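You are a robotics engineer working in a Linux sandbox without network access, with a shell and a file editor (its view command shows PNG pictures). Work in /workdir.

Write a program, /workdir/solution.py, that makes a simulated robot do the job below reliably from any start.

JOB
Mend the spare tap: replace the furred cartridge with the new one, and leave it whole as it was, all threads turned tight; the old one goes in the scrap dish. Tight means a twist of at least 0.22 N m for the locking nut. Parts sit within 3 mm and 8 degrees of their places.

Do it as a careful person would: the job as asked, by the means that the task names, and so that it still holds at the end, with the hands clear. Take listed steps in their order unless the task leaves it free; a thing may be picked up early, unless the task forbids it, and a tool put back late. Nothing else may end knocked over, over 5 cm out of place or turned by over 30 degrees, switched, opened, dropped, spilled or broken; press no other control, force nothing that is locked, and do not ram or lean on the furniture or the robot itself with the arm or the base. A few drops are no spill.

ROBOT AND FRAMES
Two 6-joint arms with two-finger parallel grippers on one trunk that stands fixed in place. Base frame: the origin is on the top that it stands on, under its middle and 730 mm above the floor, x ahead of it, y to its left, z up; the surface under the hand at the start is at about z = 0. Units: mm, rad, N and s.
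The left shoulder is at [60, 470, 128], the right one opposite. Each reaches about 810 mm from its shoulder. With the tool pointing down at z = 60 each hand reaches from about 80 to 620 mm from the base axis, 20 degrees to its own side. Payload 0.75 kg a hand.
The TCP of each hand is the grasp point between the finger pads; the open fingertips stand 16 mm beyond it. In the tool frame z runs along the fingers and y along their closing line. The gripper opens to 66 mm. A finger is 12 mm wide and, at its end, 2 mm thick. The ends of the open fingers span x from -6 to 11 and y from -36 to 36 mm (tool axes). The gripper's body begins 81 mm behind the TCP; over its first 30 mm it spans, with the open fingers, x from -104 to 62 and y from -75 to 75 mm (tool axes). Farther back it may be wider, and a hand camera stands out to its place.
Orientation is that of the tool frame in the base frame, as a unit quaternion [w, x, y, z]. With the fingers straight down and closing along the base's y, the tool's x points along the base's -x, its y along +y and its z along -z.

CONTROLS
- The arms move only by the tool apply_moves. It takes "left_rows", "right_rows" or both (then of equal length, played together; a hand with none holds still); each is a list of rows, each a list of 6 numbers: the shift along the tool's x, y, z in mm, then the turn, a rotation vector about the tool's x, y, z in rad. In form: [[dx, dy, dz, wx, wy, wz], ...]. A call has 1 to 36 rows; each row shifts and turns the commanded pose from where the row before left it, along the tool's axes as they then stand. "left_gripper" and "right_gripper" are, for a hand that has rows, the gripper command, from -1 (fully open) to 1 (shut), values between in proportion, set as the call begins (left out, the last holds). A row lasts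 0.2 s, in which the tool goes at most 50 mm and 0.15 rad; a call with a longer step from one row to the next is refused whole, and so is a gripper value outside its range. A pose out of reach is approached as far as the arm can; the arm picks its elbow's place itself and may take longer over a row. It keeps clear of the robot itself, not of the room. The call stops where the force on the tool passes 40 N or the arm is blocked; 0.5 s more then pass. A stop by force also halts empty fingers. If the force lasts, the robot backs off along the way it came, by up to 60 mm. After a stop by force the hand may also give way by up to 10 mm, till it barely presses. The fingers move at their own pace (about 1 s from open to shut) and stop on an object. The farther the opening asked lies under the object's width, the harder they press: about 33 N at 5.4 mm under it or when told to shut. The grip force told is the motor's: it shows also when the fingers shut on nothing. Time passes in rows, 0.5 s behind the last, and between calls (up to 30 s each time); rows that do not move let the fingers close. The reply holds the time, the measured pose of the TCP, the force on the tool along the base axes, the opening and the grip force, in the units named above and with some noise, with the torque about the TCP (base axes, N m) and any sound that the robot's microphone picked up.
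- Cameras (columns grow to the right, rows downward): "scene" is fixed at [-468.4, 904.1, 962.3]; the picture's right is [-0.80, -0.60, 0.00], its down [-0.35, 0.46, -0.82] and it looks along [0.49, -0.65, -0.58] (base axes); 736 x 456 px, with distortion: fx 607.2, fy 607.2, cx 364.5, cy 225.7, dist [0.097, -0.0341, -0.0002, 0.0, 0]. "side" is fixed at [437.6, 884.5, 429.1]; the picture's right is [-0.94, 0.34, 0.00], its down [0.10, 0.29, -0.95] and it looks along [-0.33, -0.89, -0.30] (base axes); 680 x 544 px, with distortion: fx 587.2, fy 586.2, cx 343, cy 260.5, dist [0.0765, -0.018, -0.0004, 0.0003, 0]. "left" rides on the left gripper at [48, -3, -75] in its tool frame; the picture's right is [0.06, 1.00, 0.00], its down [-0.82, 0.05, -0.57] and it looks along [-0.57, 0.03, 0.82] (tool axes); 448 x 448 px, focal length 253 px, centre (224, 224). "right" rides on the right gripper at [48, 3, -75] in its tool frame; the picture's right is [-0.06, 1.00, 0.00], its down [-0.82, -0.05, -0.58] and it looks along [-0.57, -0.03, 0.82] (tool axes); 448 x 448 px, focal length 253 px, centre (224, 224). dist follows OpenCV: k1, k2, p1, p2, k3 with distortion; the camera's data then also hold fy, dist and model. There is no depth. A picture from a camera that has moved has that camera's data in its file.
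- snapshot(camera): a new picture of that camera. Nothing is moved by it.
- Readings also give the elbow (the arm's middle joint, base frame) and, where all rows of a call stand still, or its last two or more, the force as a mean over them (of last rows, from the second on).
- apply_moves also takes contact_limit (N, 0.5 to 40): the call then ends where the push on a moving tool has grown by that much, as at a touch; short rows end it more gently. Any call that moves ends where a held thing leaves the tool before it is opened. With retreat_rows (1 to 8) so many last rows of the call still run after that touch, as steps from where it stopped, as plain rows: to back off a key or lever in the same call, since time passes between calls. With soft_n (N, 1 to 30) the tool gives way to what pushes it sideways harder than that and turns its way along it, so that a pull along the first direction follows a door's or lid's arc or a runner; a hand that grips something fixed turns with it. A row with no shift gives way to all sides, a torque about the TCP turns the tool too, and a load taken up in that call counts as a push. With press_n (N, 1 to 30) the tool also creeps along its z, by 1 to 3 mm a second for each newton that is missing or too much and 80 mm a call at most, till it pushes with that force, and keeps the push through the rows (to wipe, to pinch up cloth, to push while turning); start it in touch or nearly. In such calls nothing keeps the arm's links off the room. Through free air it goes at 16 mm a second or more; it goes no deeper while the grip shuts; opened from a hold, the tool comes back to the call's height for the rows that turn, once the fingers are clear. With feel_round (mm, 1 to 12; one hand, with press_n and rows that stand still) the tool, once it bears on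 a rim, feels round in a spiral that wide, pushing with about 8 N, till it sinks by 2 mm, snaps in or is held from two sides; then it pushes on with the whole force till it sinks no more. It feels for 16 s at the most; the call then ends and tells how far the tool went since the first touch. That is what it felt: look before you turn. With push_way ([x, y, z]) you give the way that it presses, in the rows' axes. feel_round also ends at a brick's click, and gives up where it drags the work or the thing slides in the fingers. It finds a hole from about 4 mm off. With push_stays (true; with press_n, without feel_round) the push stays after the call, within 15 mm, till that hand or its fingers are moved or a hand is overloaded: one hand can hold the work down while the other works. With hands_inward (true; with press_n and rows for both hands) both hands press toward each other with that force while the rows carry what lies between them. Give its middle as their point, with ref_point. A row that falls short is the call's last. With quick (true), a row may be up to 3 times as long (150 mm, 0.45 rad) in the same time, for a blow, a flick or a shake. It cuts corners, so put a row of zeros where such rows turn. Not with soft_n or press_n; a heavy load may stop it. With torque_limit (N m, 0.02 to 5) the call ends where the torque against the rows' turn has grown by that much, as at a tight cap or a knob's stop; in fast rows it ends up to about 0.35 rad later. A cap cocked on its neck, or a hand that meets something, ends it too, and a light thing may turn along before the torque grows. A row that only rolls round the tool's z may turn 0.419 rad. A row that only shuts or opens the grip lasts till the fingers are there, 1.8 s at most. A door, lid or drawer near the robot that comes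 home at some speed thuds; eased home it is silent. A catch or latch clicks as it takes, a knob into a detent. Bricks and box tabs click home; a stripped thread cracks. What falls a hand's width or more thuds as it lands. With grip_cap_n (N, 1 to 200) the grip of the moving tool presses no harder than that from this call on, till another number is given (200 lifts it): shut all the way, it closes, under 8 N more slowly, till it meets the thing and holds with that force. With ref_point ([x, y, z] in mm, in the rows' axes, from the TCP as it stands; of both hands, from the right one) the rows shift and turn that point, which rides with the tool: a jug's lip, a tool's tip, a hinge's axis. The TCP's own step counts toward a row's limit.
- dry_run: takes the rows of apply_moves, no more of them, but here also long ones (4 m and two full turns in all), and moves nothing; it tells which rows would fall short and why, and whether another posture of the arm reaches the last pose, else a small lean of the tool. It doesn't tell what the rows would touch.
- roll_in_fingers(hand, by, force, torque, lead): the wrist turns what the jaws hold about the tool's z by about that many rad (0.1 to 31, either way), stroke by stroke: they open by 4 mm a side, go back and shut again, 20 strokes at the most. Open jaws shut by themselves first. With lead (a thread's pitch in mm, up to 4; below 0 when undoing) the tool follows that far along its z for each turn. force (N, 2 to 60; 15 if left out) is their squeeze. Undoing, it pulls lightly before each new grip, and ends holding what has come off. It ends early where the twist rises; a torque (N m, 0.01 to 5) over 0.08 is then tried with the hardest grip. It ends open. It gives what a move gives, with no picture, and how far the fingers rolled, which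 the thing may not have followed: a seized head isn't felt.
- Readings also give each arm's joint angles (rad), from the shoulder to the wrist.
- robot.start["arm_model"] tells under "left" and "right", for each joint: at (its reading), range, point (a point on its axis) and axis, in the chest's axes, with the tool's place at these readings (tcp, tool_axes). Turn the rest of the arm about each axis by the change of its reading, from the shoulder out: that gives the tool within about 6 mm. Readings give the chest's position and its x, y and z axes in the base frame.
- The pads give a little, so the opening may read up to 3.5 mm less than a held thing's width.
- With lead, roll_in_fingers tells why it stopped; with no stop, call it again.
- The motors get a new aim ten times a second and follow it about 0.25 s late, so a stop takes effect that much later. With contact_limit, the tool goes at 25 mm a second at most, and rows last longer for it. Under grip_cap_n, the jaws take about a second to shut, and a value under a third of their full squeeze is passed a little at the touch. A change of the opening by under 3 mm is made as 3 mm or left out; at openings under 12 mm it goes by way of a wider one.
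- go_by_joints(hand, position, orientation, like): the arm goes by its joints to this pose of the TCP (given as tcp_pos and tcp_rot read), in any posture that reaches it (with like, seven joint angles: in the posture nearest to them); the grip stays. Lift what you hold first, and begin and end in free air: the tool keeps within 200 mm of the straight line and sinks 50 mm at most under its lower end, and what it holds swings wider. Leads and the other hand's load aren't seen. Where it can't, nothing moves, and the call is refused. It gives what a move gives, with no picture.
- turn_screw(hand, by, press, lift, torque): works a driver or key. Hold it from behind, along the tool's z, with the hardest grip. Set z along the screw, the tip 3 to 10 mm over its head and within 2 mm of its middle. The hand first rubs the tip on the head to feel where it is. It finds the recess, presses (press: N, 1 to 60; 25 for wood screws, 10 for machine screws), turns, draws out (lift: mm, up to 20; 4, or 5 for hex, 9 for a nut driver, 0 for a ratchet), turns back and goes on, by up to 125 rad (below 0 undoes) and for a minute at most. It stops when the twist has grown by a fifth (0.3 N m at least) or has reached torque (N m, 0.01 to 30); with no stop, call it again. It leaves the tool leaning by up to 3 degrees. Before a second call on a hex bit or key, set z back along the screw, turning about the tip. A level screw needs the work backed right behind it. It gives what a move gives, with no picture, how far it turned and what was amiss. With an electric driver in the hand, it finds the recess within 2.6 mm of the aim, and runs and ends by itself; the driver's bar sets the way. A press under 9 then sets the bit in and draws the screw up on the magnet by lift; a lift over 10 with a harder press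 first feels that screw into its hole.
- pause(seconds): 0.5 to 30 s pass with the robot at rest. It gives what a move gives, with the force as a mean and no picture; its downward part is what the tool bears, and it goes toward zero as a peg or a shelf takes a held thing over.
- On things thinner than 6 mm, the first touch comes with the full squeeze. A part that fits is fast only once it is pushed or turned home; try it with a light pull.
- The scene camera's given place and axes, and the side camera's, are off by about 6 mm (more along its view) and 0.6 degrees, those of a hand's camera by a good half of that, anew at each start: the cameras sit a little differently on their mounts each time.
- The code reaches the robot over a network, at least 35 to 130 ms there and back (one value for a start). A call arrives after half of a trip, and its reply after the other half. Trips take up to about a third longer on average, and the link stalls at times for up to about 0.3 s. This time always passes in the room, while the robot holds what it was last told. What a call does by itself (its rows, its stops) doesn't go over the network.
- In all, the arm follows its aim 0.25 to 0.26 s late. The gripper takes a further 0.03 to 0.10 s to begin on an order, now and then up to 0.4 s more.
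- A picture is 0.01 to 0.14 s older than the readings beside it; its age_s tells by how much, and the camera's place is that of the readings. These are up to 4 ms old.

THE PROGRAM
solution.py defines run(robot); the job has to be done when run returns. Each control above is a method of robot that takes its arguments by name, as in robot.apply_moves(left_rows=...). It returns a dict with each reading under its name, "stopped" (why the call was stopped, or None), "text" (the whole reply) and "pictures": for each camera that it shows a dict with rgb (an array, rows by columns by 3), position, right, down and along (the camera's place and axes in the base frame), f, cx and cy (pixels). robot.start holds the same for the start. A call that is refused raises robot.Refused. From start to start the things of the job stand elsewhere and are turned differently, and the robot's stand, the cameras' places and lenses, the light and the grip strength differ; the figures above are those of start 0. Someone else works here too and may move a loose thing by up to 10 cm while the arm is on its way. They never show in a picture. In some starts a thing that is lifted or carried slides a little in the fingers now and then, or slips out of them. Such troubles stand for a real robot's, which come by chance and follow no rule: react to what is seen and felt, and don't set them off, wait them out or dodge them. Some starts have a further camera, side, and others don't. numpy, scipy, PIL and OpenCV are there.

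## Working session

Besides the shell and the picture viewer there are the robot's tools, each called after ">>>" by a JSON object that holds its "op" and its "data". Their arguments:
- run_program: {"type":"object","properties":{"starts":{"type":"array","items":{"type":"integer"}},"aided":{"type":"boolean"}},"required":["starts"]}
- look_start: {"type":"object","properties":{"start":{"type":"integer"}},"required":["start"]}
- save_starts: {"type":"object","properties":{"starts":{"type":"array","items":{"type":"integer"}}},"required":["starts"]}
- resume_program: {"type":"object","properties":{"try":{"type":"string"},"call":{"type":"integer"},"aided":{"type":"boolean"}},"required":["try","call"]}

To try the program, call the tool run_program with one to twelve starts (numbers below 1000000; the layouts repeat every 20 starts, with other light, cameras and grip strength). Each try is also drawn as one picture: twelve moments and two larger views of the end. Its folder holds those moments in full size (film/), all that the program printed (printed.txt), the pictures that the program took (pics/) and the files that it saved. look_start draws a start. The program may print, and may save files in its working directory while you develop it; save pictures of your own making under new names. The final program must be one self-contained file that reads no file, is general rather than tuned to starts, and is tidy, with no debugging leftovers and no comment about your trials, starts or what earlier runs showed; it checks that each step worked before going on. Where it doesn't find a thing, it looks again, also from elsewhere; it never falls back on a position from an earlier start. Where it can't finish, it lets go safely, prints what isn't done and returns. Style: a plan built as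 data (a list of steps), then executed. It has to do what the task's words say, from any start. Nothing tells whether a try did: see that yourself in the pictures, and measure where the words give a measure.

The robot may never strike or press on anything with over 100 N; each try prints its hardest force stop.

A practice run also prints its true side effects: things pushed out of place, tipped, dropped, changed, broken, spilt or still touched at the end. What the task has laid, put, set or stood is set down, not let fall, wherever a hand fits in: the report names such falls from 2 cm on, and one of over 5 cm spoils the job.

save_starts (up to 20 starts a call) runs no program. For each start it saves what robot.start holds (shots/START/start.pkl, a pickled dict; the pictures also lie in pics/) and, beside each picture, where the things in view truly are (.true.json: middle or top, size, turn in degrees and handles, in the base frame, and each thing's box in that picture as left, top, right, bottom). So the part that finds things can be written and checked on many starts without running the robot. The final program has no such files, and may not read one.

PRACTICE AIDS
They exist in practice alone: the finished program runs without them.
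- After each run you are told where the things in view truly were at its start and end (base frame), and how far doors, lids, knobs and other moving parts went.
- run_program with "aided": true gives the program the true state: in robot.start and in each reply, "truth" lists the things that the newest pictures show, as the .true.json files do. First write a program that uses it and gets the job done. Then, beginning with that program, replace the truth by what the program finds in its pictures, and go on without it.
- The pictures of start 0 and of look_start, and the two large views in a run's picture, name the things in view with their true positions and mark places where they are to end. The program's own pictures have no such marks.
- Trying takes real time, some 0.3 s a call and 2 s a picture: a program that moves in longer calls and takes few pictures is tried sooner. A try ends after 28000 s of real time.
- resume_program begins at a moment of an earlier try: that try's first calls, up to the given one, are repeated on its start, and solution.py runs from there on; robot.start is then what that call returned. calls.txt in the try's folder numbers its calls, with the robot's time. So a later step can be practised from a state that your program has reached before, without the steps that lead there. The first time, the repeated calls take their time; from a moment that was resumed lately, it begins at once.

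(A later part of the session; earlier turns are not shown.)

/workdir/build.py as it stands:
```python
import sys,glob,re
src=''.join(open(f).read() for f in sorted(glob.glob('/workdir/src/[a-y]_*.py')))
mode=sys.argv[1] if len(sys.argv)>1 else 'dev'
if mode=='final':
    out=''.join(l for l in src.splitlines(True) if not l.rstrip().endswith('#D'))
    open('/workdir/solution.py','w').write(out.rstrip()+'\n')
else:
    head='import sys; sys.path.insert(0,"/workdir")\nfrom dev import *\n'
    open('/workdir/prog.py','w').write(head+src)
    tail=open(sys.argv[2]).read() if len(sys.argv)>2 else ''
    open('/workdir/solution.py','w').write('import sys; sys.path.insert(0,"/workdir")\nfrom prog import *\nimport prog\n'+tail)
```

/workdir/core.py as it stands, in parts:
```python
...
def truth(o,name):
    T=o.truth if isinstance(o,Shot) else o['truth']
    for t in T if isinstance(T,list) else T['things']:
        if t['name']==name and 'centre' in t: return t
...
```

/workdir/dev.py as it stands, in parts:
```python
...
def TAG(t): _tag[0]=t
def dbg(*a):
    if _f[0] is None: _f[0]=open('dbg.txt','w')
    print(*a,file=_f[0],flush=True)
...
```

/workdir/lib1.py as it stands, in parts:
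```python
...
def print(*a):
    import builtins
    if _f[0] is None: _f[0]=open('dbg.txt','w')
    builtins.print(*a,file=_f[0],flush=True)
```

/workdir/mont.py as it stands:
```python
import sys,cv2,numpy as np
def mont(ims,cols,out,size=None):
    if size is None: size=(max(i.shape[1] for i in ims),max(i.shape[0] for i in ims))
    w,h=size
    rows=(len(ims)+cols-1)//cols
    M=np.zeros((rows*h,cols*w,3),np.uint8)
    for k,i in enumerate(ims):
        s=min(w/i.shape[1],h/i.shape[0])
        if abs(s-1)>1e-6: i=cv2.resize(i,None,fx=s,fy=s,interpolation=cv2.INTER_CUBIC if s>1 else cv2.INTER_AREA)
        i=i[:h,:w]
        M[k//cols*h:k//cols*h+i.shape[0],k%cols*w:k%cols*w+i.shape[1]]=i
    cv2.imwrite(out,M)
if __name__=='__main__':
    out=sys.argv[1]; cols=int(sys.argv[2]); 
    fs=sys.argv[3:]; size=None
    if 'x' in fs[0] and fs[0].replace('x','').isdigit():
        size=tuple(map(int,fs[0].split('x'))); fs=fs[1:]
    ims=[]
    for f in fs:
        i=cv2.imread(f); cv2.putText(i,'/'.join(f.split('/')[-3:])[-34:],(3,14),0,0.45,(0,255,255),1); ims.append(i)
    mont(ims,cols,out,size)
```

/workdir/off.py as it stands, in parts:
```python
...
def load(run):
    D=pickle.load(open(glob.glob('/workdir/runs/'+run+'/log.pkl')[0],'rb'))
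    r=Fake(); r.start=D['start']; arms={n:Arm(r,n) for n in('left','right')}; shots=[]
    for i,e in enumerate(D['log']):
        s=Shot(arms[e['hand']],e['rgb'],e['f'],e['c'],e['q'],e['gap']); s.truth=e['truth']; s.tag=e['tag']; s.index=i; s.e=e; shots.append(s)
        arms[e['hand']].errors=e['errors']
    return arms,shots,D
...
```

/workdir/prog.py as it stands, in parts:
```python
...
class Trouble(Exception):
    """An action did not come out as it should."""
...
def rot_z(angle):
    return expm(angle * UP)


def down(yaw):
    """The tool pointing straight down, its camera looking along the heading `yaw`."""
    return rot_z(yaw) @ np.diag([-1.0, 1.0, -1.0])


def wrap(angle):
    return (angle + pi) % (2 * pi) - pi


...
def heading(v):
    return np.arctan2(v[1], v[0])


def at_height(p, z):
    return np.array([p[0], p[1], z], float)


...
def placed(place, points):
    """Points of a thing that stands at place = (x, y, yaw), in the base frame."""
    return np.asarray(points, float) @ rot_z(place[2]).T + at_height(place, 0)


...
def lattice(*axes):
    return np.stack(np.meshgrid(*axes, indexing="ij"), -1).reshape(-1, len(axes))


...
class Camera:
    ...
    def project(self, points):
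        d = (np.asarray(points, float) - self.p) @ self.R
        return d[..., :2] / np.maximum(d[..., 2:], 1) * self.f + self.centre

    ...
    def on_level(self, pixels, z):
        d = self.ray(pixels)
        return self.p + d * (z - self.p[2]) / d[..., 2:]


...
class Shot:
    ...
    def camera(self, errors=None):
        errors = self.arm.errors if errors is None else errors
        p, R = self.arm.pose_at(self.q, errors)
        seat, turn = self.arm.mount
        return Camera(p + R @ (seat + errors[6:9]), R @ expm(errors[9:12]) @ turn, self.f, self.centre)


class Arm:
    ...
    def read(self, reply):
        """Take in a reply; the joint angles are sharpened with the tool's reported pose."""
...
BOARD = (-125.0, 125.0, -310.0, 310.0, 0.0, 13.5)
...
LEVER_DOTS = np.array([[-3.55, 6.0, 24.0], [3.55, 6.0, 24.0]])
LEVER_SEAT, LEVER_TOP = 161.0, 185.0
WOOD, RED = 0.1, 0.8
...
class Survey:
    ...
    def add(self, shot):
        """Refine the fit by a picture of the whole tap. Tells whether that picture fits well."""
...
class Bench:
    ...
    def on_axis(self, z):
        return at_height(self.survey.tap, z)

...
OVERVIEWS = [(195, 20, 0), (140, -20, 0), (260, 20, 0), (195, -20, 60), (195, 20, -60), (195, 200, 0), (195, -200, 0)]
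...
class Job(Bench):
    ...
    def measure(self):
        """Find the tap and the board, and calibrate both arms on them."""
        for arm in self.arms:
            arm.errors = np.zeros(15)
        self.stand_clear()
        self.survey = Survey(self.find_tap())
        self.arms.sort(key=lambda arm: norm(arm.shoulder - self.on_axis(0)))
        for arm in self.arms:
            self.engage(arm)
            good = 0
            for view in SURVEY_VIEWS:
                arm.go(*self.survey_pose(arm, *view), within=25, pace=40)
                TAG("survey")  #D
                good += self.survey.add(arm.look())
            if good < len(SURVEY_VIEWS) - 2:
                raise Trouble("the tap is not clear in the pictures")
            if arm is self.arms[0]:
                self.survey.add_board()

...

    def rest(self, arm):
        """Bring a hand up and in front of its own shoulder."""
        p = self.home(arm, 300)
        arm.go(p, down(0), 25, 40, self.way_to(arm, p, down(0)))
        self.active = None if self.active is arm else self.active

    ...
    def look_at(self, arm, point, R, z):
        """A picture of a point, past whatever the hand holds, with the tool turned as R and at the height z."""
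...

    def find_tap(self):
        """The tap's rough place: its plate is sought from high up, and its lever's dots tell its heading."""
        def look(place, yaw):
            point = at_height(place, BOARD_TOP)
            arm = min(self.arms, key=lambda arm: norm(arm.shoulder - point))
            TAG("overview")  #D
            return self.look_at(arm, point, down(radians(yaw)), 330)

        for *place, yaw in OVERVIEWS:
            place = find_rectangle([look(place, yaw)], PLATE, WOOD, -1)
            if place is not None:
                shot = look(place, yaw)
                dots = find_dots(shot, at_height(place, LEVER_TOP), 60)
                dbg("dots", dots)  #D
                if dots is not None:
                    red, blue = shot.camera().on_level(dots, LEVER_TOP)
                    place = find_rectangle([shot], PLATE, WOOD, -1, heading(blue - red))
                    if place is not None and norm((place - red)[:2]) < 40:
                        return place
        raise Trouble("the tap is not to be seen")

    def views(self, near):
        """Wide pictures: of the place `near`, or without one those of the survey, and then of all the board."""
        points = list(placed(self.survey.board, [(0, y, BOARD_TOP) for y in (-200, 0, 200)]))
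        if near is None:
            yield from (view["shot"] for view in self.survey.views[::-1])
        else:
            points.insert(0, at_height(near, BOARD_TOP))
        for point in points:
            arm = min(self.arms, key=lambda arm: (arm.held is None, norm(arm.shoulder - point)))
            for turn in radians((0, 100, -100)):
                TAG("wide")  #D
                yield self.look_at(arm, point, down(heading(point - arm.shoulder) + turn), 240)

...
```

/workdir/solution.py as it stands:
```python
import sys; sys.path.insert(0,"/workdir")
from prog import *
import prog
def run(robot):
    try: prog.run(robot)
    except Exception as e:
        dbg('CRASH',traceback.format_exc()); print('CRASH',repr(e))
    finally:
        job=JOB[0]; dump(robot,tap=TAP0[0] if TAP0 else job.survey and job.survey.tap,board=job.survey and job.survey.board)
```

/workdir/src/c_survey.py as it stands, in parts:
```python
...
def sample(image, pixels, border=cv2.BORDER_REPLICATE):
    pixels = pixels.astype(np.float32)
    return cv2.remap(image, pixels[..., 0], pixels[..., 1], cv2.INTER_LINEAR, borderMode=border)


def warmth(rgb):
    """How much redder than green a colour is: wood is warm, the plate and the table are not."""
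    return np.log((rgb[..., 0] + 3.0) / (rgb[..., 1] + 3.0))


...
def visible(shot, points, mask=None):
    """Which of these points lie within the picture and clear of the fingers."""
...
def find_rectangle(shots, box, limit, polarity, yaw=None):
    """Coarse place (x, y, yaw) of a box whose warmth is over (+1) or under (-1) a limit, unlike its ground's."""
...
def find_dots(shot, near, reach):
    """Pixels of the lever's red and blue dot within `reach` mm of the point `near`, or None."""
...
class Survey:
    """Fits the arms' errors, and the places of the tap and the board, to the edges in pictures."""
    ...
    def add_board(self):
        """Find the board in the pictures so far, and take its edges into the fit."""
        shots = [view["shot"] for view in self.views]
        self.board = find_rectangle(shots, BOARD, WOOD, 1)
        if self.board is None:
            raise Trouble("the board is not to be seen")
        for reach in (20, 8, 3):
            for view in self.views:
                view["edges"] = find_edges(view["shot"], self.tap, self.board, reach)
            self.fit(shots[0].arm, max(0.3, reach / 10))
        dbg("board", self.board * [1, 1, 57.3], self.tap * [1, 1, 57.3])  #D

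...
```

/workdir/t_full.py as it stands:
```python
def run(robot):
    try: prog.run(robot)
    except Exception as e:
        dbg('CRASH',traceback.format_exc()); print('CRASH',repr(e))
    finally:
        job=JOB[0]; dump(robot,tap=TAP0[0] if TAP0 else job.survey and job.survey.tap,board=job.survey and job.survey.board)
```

View /workdir/v/a.png

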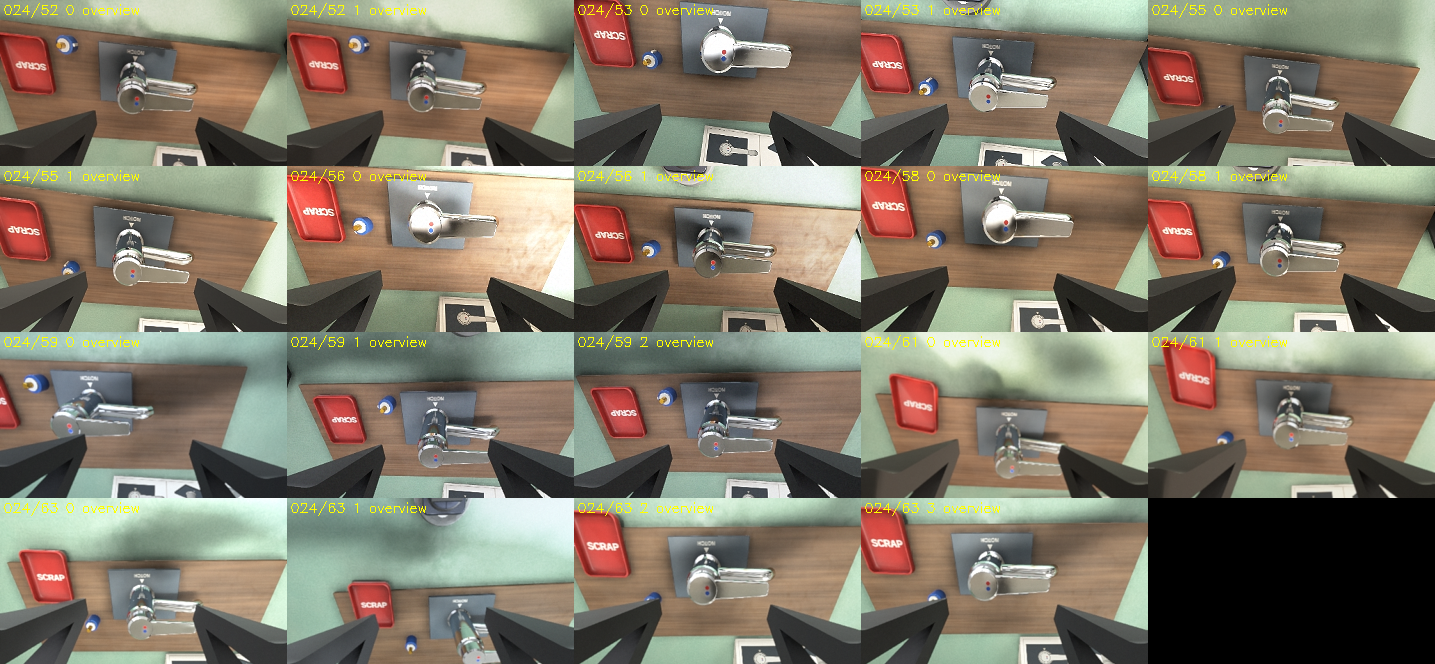

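```bash
cd /workdir && cat > an24.py <<'E'
from off import *
for d in sorted(glob.glob('runs/02[023]_start*')):
    try: arms,shots,D=load(d[5:])
    except Exception: continue
    if D.get('board') is None or D['board'][0]<-1000: continue
    out=[]
    for a in arms.values():
        W=[];P=[];G=[];RD=[]
        for s in shots:
            if s.arm is not a or s.tag!='survey': continue
            im=cv2.GaussianBlur(s.rgb.astype(np.float32),(0,0),1)
            for L,pts in((W,placed(D['tap'],lattice(np.r_[70:160:8],np.r_[-60:200:8],[15]))),(P,placed(D['tap'],lattice([-54,54],np.r_[-68:80:5],[28]))),(G,placed(D['tap'],lattice([-95,-100],np.r_[-200:200:5],[0])))):
                v=visible(s,pts)
                if v.sum()>10: L.append(np.median(warmth(sample(im,s.camera().project(pts)[None]))[0][v]))
        out.append(' w %.2f-%.2f p %.2f..%.2f'%(min(W),max(W),min(P),max(P)))
    print(d[5:8]+d[14:],*out,end=' ||' if len(d)%1 else '\n')
E
python3 an24.py | paste - - 
```

```text
02021  w 0.27-0.28 p 0.00..0.07  w 0.25-0.27 p -0.02..0.04	02022  w 0.26-0.27 p -0.01..0.05  w 0.22-0.23 p -0.06..-0.03
02025  w 0.25-0.26 p -0.04..0.04  w 0.14-0.15 p -0.14..-0.08	02027  w 0.19-0.20 p -0.08..-0.01  w 0.21-0.23 p -0.06..0.01
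02029  w 0.22-0.23 p -0.04..-0.02  w 0.24-0.25 p -0.03..0.03	02031  w 0.16-0.18 p -0.10..-0.05  w 0.18-0.19 p -0.09..-0.03
02033  w 0.24-0.27 p -0.04..0.04  w -0.01-0.03 p -0.05..-0.00	02039  w 0.20-0.21 p -0.07..-0.02  w 0.24-0.25 p -0.03..0.03
02240  w 0.22-0.24 p -0.04..-0.01  w 0.28-0.30 p 0.01..0.04	02241  w 0.18-0.20 p -0.08..-0.01  w 0.21-0.22 p -0.06..0.01
02242  w 0.24-0.26 p -0.03..0.04  w 0.25-0.28 p -0.01..0.04	02243  w 0.21-0.22 p -0.06..0.03  w 0.19-0.21 p -0.08..-0.04
02244  w 0.18-0.29 p -0.03..0.01  w 0.29-0.31 p 0.00..0.10	02245  w 0.26-0.27 p -0.01..0.07  w 0.23-0.24 p -0.06..0.02
02246  w 0.22-0.23 p -0.05..-0.02  w 0.22-0.23 p -0.06..0.02	02247  w 0.24-0.25 p -0.04..0.02  w 0.26-0.27 p -0.02..0.03
02248  w 0.32-0.34 p 0.03..0.10  w 0.31-0.32 p 0.03..0.05	02249  w 0.19-0.20 p -0.08..0.00  w 0.21-0.21 p -0.07..0.01
02250  w 0.24-0.27 p -0.01..0.07  w 0.24-0.26 p -0.01..0.05	02251  w 0.05-0.21 p -0.07..-0.05  w 0.23-0.24 p -0.05..0.02
02352  w 0.27-0.28 p 0.00..0.06  w 0.25-0.26 p -0.03..0.03	02354  w 0.21-0.22 p -0.06..0.03  w 0.23-0.24 p -0.04..-0.01
02356  w 0.23-0.26 p -0.06..0.05  w 0.25-0.29 p -0.01..0.09	02357  w 0.21-0.21 p -0.06..0.02  w 0.23-0.24 p -0.05..0.03
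02358  w 0.24-0.25 p -0.03..0.04  w 0.28-0.30 p 0.02..0.05	02359  w 0.17-0.18 p -0.09..-0.05  w 0.20-0.21 p -0.07..-0.01
02360  w 0.30-0.31 p 0.02..0.07  w 0.25-0.26 p -0.03..-0.00	02361  w 0.25-0.26 p -0.01..0.06  w 0.16-0.33 p 0.04..0.11
02362  w 0.20-0.28 p 0.01..0.03  w 0.24-0.25 p -0.03..0.00	02363  w 0.19-0.19 p -0.08..0.00  w 0.16-0.17 p -0.11..-0.04
```

```bash
cd /workdir && cat > ed.py <<'E'
def sub(f,a,b,n=1):
    s=open(f).read(); assert s.count(a)==n,(f,a,s.count(a)); open(f,'w').write(s.replace(a,b))
def cut(f,a,b,new=''):
    s=open(f).read(); i=s.index(a); j=s.index(b,i); open(f,'w').write(s[:i]+new+s[j:])
A,B,C,D_,E_,F,G,H=['/workdir/src/'+n+'.py' for n in('a_base','b_arm','c_survey','d_parts','e_sight','f_bench','g_job','h_plan')]
E
python3 - <<'E'
from ed import *
cut(G,'    def find_tap(self):','    def views(self, near):','''    def find_tap(self):
        """The tap's rough place and a picture of it: its lever's dots are sought, and then seen from right above."""
        def look(place, yaw):
            point = at_height(place, LEVER_TOP)
            TAG("overview")  #D
            shot = self.look_at(self.nearest(point), point, down(radians(yaw)), 330)
            dots = find_dots(shot, point, 250)
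            if dots is None:
                return None, shot
            red, blue = shot.camera().on_level(dots, LEVER_TOP)
            dbg("dots", red, np.degrees(heading(blue - red)))  #D
            return np.r_[(red - rot_z(heading(blue - red)) @ LEVER_DOTS[0])[:2], heading(blue - red)], shot

        for *place, yaw in OVERVIEWS:
            first, shot = look(place, yaw)
            if first is not None:
                second, shot = look(first, yaw)
                if second is not None and norm((second - first)[:2]) < 45 and abs(wrap(second[2] - first[2])) < 0.4:
                    return second, shot
        raise Trouble("the tap is not to be seen")

''')
sub(G,'''        self.survey = Survey(self.find_tap())
        self.arms.sort(key=lambda arm: norm(arm.shoulder - self.on_axis(0)))
''','''        place, shot = self.find_tap()
        self.arms.sort(key=lambda arm: arm is not shot.arm)
        self.survey = Survey(place)
        self.survey.add(shot)
''')
sub(G,'''            arm = min(self.arms, key=lambda arm: (arm.held is None, norm(arm.shoulder - point)))
            for turn''','''            arm = self.nearest(point)
            for turn''')
sub(G,'''    def rest(self, arm):''','''    def nearest(self, point):
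        """The hand to look at a point with: the one that holds something, or else the nearer one."""
        return min(self.arms, key=lambda arm: (arm.held is None, norm(arm.shoulder - point)))

    def rest(self, arm):''')
sub(C,'self.board = find_rectangle(shots, BOARD, WOOD, 1)','self.board = find_rectangle(shots, BOARD, WOOD / 2, 1)')
E
python3 build.py dev t_full.py; cat > an25.py <<'E'
from off import *
L=[]
prog.dbg=lambda *a: None
for d in sorted(glob.glob('runs/024_start*')):
    arms,shots,D=load(d[5:])
    for a in arms.values(): a.errors=np.zeros(15)
    shot=[s for s in shots if s.tag=='overview'][-1]
    T={}
    for s in shots: T.update({k:v for k,v in s.truth.items() if k not in T})
    dots=find_dots(shot,at_height(T['dome cover']['centre'],185),250); red,blue=shot.camera().on_level(dots,185)
    S=Survey(np.r_[(red - rot_z(heading(blue - red)) @ LEVER_DOTS[0])[:2], heading(blue - red)]); out=[S.add(shot)]
    for a in sorted(arms.values(),key=lambda a:a is not shot.arm):
        for s in shots:
            if s.arm is a and s.tag=='survey': out.append(S.add(s))
        if a is shot.arm: S.add_board()
    print(d[5:],''.join('.x'[not o] for o in out),''.join('d-'[v['dots'] is None] for v in S.views),S.tap*[1,1,57.3],S.board*[1,1,57.3],D['tap'],flush=True)
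E
python3 an25.py
```

```text
024_start52 ............... ddddddddddddddd [186.7  43.7  -0.3] [237.3  53.4  -0.3] [187.   43.7  -0. ]
024_start53 ............... ddddddddddddddd [144.8  45.8  -0. ] [194.9  55.6   0. ] [158.6  30.3  -1.6]
024_start55 ............... ddddddddddddddd [243.3  48.7   0.6] [293.5  59.1   0.6] [243.2  48.7   0. ]
024_start56 ............... dddddddd-dddddd [139.2  43.1  -0.8] [189.7  51.7  -0.7] [139.3  43.2  -0. ]
024_start58 ............... ddddddddddddddd [146.1  42.2  -0.1] [196.4  52.1  -0.1] [146.2  41.9  -0. ]
024_start59 ............... ddddddddddddddd [199.3 -58.8  -1. ] [249.6 -49.2  -1. ] [199.1 -59.6  -0. ]
024_start61 ............... ddddddddddddddd [247.6  43.3  -0.6] [298.1  52.2  -0.6] [247.4  43.5  -0. ]
024_start63 ............... ddddddddddddd-d [240.2  41.3  -0.6] [290.3  49.8  -0.6] [254.   26.   -1.6]
```

```bash
cd /workdir && ls && wc -l src/*.py && cat src/a_base.py src/b_arm.py
```

```text
__pycache__
an1.py
an10.py
an11.py
an12.py
an13.py
an14.py
an15.py
an2.py
an20.py
an21.py
an22.py
an23.py
an24.py
an25.py
an3.py
an4.py
an5.py
an6.py
an7.py
an8.py
an9.py
build.py
cal.pkl
core.py
d.sh
dev.py
e.sh
ed.py
lib0.py
lib1.py
mont.py
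off.py
old
pics
prog.py
r1.py
r2.py
r3.py
resume.pkl
runs
shots
show.py
show2.py
solution.py
src
start0
t1.py
t_drop.py
t_full.py
t_survey.py
v
vis0.py
   90 src/a_base.py
  306 src/b_arm.py
  225 src/c_survey.py
   67 src/d_parts.py
  120 src/e_sight.py
  136 src/f_bench.py
  468 src/g_job.py
   42 src/h_plan.py
 1454 total
"""Mend the spare tap: strip it, swap its cartridge and build it up again.

Lengths are in mm and angles in rad. The hands' cameras first calibrate the arms on the edges of
the board and of the tap's base plate; every part is then looked at before it is gripped or fitted.
"""
from dataclasses import dataclass

import cv2
import numpy as np
from numpy import pi, radians
from numpy.linalg import norm
from scipy.ndimage import gaussian_filter1d
from scipy.spatial.transform import Rotation

UP = np.array([0.0, 0.0, 1.0])


class Trouble(Exception):
    """An action did not come out as it should."""


# ---------------------------------------------------------------- geometry

def expm(turn):
    return cv2.Rodrigues(np.asarray(turn, float))[0]


def logm(R):
    return Rotation.from_matrix(R).as_rotvec()


def rot_z(angle):
    return expm(angle * UP)


def down(yaw):
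    """The tool pointing straight down, its camera looking along the heading `yaw`."""
    return rot_z(yaw) @ np.diag([-1.0, 1.0, -1.0])


def wrap(angle):
    return (angle + pi) % (2 * pi) - pi


def unit(v):
    return v / np.maximum(norm(v, axis=-1, keepdims=True), 1e-9)


def heading(v):
    return np.arctan2(v[1], v[0])


def at_height(p, z):
    return np.array([p[0], p[1], z], float)


def nearest_rotation(M):
    u, _, v = np.linalg.svd(M)
    return u @ v


def placed(place, points):
    """Points of a thing that stands at place = (x, y, yaw), in the base frame."""
    return np.asarray(points, float) @ rot_z(place[2]).T + at_height(place, 0)


def span(reach, step):
    return np.arange(-int(reach / step), int(reach / step) + 1) * step


def lattice(*axes):
    return np.stack(np.meshgrid(*axes, indexing="ij"), -1).reshape(-1, len(axes))


def robust_fit(misses, x, mean, sigma, scale, rounds=6):
    """Least squares with a Cauchy loss and a Gaussian prior; misses(x) gives residuals, weights."""
    x, eye = np.array(x, float), np.eye(len(x))
    for _ in range(rounds):
        r, weight = misses(x)
        J = np.array([(misses(x + 1e-3 * sigma * e)[0] - r) / 1e-3 for e in eye]).T
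        d = np.zeros(len(x))
        for _ in range(6):
            w = weight / (scale ** 2 + (r + J @ d) ** 2)
            d = -np.linalg.solve(J.T @ (J * w[:, None]) + eye, J.T @ (w * r) + (x - mean) / sigma)
        x += d * sigma
        if np.abs(J @ d).max(initial=0) < 0.05:
            break
    return x


# ---------------------------------------------------------------- the arms

JOINTS = [0, 1, 3, 4, 5, 6]
FINGERTIPS = 16.0
ELBOW_LIMIT = -500.0  # least y of an elbow: a wall stands beside the right shoulder
CAMERA_MOUNTS = {"left": ([48.0, -2.8, -74.7], [-0.48996, -0.46196, 1.45941]),
                 "right": ([48.0, 2.8, -74.7], [-0.46880, -0.49822, 1.57424])}


class Chain:
    """Forward and inverse kinematics of one arm."""

    def __init__(self, model, chest):
        self.rest = np.array(model["at"])[JOINTS]
        self.points = np.array(model["point"])[JOINTS] + chest
        self.axes = unit(np.array(model["axis"])[JOINTS])
        self.range = np.array(model["range"])[JOINTS]
        self.tcp = np.array(model["tcp"]) + chest
        self.tool = nearest_rotation(np.array(model["tool_axes"]).T)

    def state(self, q):
        """The tool's position and orientation, and the joints' axes and points."""
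        R, t, axes, points = np.eye(3), np.zeros(3), [], []
        for axis, point, turn in zip(self.axes, self.points, q - self.rest):
            axes.append(R @ axis)
            points.append(R @ point + t)
            M = expm(axes[-1] * turn)
            R, t = M @ R, M @ (t - points[-1]) + points[-1]
        return R @ self.tcp + t, R @ self.tool, np.array(axes), np.array(points)

    def pose(self, q):
        return self.state(q)[:2]

    def linearised(self, q):
        p, R, axes, points = self.state(q)
        return p, R, np.vstack([np.cross(axes, p - points).T, axes.T])

    def joints(self, p, R, seed):
        """The joint angles near `seed` for a pose, and whether they reach it."""
        q = np.array(seed, float)
        offset = self.pose(q)[1].T @ R
        q[5] += np.arctan2(offset[1, 0], offset[0, 0]) * np.sign(self.axes[5] @ self.tool[:, 2])
        for _ in range(40):
            at, turned, J = self.linearised(q)
            miss = np.r_[p - at, 200 * logm(R @ turned.T)]
            if norm(miss) < 2e-3:
                break
            J[3:] *= 200
            d = np.linalg.solve(J.T @ J + np.eye(6), J.T @ miss)
            q += d * min(1, 0.3 / np.abs(d).max())
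            q[2] = max(q[2], 0.02)
        q[5] = wrap(q[5])
        return q, norm(miss) < 0.1


@dataclass(eq=False)
class Camera:
    p: np.ndarray
    R: np.ndarray
    f: float
    centre: np.ndarray

    def project(self, points):
        d = (np.asarray(points, float) - self.p) @ self.R
        return d[..., :2] / np.maximum(d[..., 2:], 1) * self.f + self.centre

    def ray(self, pixels):
        xy = (np.asarray(pixels, float) - self.centre) / self.f
        return np.concatenate([xy, np.ones_like(xy[..., :1])], -1) @ self.R.T

    def on_level(self, pixels, z):
        d = self.ray(pixels)
        return self.p + d * (z - self.p[2]) / d[..., 2:]


@dataclass(eq=False)
class Shot:
    """A picture of a hand's camera, with the joint angles and the opening at which it was taken."""
    arm: "Arm"
    rgb: np.ndarray
    f: float
    centre: np.ndarray
    q: np.ndarray
    gap: float

    def camera(self, errors=None):
        errors = self.arm.errors if errors is None else errors
        p, R = self.arm.pose_at(self.q, errors)
        seat, turn = self.arm.mount
        return Camera(p + R @ (seat + errors[6:9]), R @ expm(errors[9:12]) @ turn, self.f, self.centre)


class Arm:
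    """One arm, steered in calibrated coordinates with its joints' sag and friction fed forward.

    errors holds six joint offsets, the camera's shift and turn on its mount, and the base's shift.
    lag holds each joint's sag and half its dead band, both learnt while the arm moves.
    grasp holds the foot and the orientation of the held part, in the tool frame.
    ajar is the opening from which the fingers were last shut.
    """
    SAG = np.array([0, -18, -7, 0, 1, 0]) * 1e-3
    BAND = np.array([2.6, 17, 7.5, 2.4, 3.5, 2.3]) * 1e-3
    STILL = np.array([0.6, 0.6, 0.8, 2, 1.5, 2]) * 1e-3
    OPENING = 66.0

    def __init__(self, robot, name):
        self.robot, self.name = robot, name
        chest = np.round(robot.start["chest position"][2]) * UP
        self.chain = Chain(robot.start["arm_model"][name], chest)
        self.shoulder = self.chain.points[1]
        self.mount = np.array(CAMERA_MOUNTS[name][0]), expm(CAMERA_MOUNTS[name][1])
        self.errors = np.zeros(15)
        self.bias, self.biases = np.zeros(6), []
        self.lag = np.c_[self.SAG, self.BAND]
        self.doubt = np.array([np.diag([b / 2 + 1e-3, b / 4 + 5e-4]) ** 2 for b in self.BAND])
        self.heard = ""
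        self.held = self.grasp = None
        self.ajar = self.OPENING
        self.read(robot.start)
        self.aim = self.chain.pose(self.q)

    def read(self, reply):
        """Take in a reply; the joint angles are sharpened with the tool's reported pose."""
        w, x, y, z = reply[self.name + "_tcp_rot"]
        q = np.array(reply[self.name + "_joint angles"])[JOINTS]
        p, R, J = self.chain.linearised(q)
        weight = np.repeat([1 / 0.15, 1 / 8e-4], 3)
        turn = logm(Rotation.from_quat([x, y, z, w]).as_matrix() @ R.T)
        miss, J = np.r_[reply[self.name + "_tcp_pos"] - p, turn] * weight, J * weight[:, None]
        self.q = q + self.bias + np.linalg.solve(J.T @ J + np.eye(6) / 7e-4 ** 2, J.T @ miss)
        self.force = np.array(reply[self.name + "_ft_force"])
        self.twist = reply[self.name + "_moment"][2]
        self.gap = reply[self.name + "_finger_gap"]
        self.heard += str(reply.get("heard") or "")
        self.time = reply["time"]  #D
        if reply.get("heard"): dbg("   heard", reply["heard"], reply["time"])  #D

    def pose_at(self, q, errors=None):
        errors = self.errors if errors is None else errors
        p, R = self.chain.pose(q + errors[:6])
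        return p + errors[12:], R

    @property
    def p(self):
        return self.pose_at(self.q)[0]

    @property
    def R(self):
        return self.pose_at(self.q)[1]

    @property
    def hang(self):
        """How far the fingers, or the part that they hold, reach under the TCP."""
        return FINGERTIPS if self.held is None else norm(self.grasp[0])

    def holding(self, foot, R):
        """The tool's pose that brings the held part to a pose."""
        tool = R @ self.grasp[1].T
        return foot - tool @ self.grasp[0], tool

    def solve(self, p, R, seed=None):
        """Joint angles for a pose, or None where it is out of reach."""
        seed = self.q if seed is None else seed
        q, reached = self.chain.joints(p - self.errors[12:], R, seed + self.errors[:6])
        q -= self.errors[:6]
        low, high = self.chain.range.T
        return q if reached and (q > low + 0.04).all() and (q < high - 0.04).all() else None

    def elbow_room(self, q):
        return self.chain.state(q)[3][2, 1] - ELBOW_LIMIT

    def solve_near(self, p, R, seed=None):
        """As `solve`, with the pose moved away from the shoulder as far as keeps the elbow off the wall."""
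        q = self.solve(p, R, seed)
        if q is None or self.elbow_room(q) >= 0:
            return q
        return self.solve(p - 2 * self.elbow_room(q) * unit(at_height(p - self.shoulder, 0)), R, seed)

    def ease(self, p, R, exact=True):
        """How easily a pose is reached: 1 with the elbow half bent and well in, 0 or less at a limit."""
        q = self.solve(p, R)
        if q is None or abs(q[5]) > self.chain.range[5, 1] - 0.1:
            return -1.0
        return min((q[2] - 0.4) / 0.35, (2.8 - q[2]) / 0.2, (self.elbow_room(q) + 35 * (not exact)) / 15, 1.0)

    def send(self, rows, **options):
        try:
            reply = self.robot.apply_moves(**{self.name + "_rows": rows}, **options)
        except self.robot.Refused as refusal:
            raise Trouble(f"a move was refused: {refusal}") from refusal
        self.read(reply)
        stopped = reply["stopped"]
        if stopped:
            dbg("STOP", stopped, self.time)  #D
            self.aim = self.chain.pose(self.q - self.bias)
            if "torque_limit" not in options or "torque" not in stopped:
                raise Trouble(stopped)
        return bool(stopped)

    def play(self, aims, **options):
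        """Lead the motors through a list of joint aims. True if a torque limit cut that short."""
        poses = [self.aim]
        for q in aims:
            (p0, R0), (p, R) = poses[-1], self.chain.pose(q)
            turn = logm(R0.T @ R)
            n = int(max(norm(p - p0) / 48, norm(turn) / 0.145)) + 1
            poses += [(p0 + (p - p0) * k / n, R0 @ expm(turn * k / n)) for k in range(1, n + 1)]
        rows = [np.r_[R0.T @ (p - p0), logm(R0.T @ R)].tolist() for (p0, R0), (p, R) in zip(poses, poses[1:])]
        for first in range(0, len(rows), 36):
            self.aim = poses[min(first + 36, len(rows))]
            if self.send(rows[first:first + 36], **options):
                return True
        return False

    def path(self, start, p, R, pace, turn_pace=0.13):
        """Joint angles from the posture `start` to a pose, along a line that bends only to keep the elbow in."""
        goal = self.solve_near(p, R, start)
        if goal is None:
            raise Trouble("a pose is out of reach")
        (p0, R0), (p, R) = self.pose_at(start), self.pose_at(goal)
        turn = max(norm(logm(R @ R0.T)), abs(goal[5] - start[5]))
        n = int(max(norm(p - p0) / pace, turn / turn_pace)) + 1
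        shares = np.arange(1, n) / n
        if norm(p - p0) / n > 8:
            shares = np.r_[shares, 1 - 0.4 / n, 1 - 0.12 / n]
        postures = []
        for share in shares:
            seed = start + share * (goal - start)
            q = self.solve_near(p0 + share * (p - p0), self.pose_at(seed)[1], seed)
            postures.append(seed if q is None else q)
        return postures + [goal]

    def step(self, p, R, pace=30, via=(), learn=True):
        """One move along straight lines, each joint leaning into its friction. Gives the pose that was aimed at."""
        postures = [self.q]
        for pose in (*via, (p, R)):
            postures += self.path(postures[-1], *pose, pace)
        anchor, way, aims = self.q.copy(), np.zeros(6), []
        for q in postures[1:]:
            moving = np.abs(q - anchor) > self.STILL
            way[moving], anchor[moving] = np.sign(q - anchor)[moving], q[moving]
            aims.append(q + self.lag[:, 0] + way * self.lag[:, 1])
        self.play(aims + aims[-1:] * 2 + [postures[-1] + self.lag[:, 0]])
        distance = np.abs(postures[-1] - postures[0])[1:3].sum()
        log_step(self, postures, aims, way, learn)  #D
        for j, doubt in enumerate(self.doubt):
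            doubt += np.diag([(1.3 * distance * self.BAND[j]) ** 2 + 1e-7, 1e-8])
            if way[j] and learn:
                H = np.array([1, way[j]])
                gain = doubt @ H / (H @ doubt @ H + 1.2e-3 ** 2)
                self.lag[j] += gain * (aims[-1][j] - self.q[j] - H @ self.lag[j])
                doubt -= np.outer(gain, H @ doubt)
                excess = self.lag[j, 1] - np.clip(self.lag[j, 1], 0.7 * self.BAND[j], 1.4 * self.BAND[j])
                self.lag[j] += excess * np.array([way[j], -1])
        return self.pose_at(postures[-1])

    def go(self, p, R, within=3.0, pace=30, via=()):
        """Move through free air to a pose, correcting till it is met. Height counts for half."""
        for _ in range(5):
            (p, R), via = self.step(p, R, pace, via), ()
            if norm((p - self.p) * [1, 1, 0.5]) < within and norm(logm(R @ self.R.T)) < 0.01 * within:
                break
        dbg(self.name[0], "t", self.time, "n", _ + 1, "to", p, "e", p - self.p, np.degrees(logm(R @ self.R.T)), "F", self.force, "gap", self.gap)  #D

    def bear(self, give):
        """Bear up or down as a spring would that is stretched by `give` mm; 0 makes the arm limp."""
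        lever = self.chain.linearised(self.q)[2][2]
        friction = np.clip(lever / 100, -1, 1) * self.lag[:, 1] * np.clip(give / 2, -1, 1)
        push = friction + give * lever / (lever @ lever)
        shares = (0.3, 0.6, 0.85, 1, 1) if abs(give) > 2 else (1,)
        self.play([self.q + self.lag[:, 0] + share * push for share in shares])
        dbg("bear", give, "at", self.p, "F", self.force, "gap", self.gap)  #D

    def roll(self, angle, pace=0.4, **options):
        """Roll the tool, counterclockwise as seen from above. True if a torque limit ended that."""
        n = int(abs(angle) / pace) + 1
        for rows in np.array_split(np.arange(n), n // 37 + 1):
            self.aim = self.aim[0], self.aim[1] @ rot_z(-angle * len(rows) / n)
            if self.send([[0.0] * 5 + [-angle / n]] * len(rows), **options):
                return True
        return False

    def open_to(self, gap):
        self.ajar = gap or self.ajar
        self.send([[0.0] * 6] * 2, **{self.name + "_gripper": 1 - 2 * min(gap / self.OPENING, 1)})

    def shut(self):
        self.open_to(0)
        dbg("shut", self.gap, "p", self.p, "F", self.force)  #D

    def look(self):
        """A picture. Its camera's place, which is steadier than the readings, trims their bias."""
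        reply = self.robot.snapshot(camera=self.name)
        picture = reply["pictures"][self.name]
        R = nearest_rotation(np.c_[picture["right"], picture["down"], picture["along"]]) @ self.mount[1].T
        q = self.chain.joints(picture["position"] - R @ self.mount[0], R, self.q)[0]
        self.biases.append(q - self.q + self.bias)
        change = np.median(self.biases, axis=0) - self.bias
        self.bias, self.q = self.bias + change, self.q + change
        self.lag[:, 0] -= change
        centre = np.array([picture["cx"], picture["cy"]]) - 0.5
        shot = Shot(self, picture["rgb"], picture["f"], centre, q, self.gap)
        log_shot(shot, reply)  #D
        return shot
```

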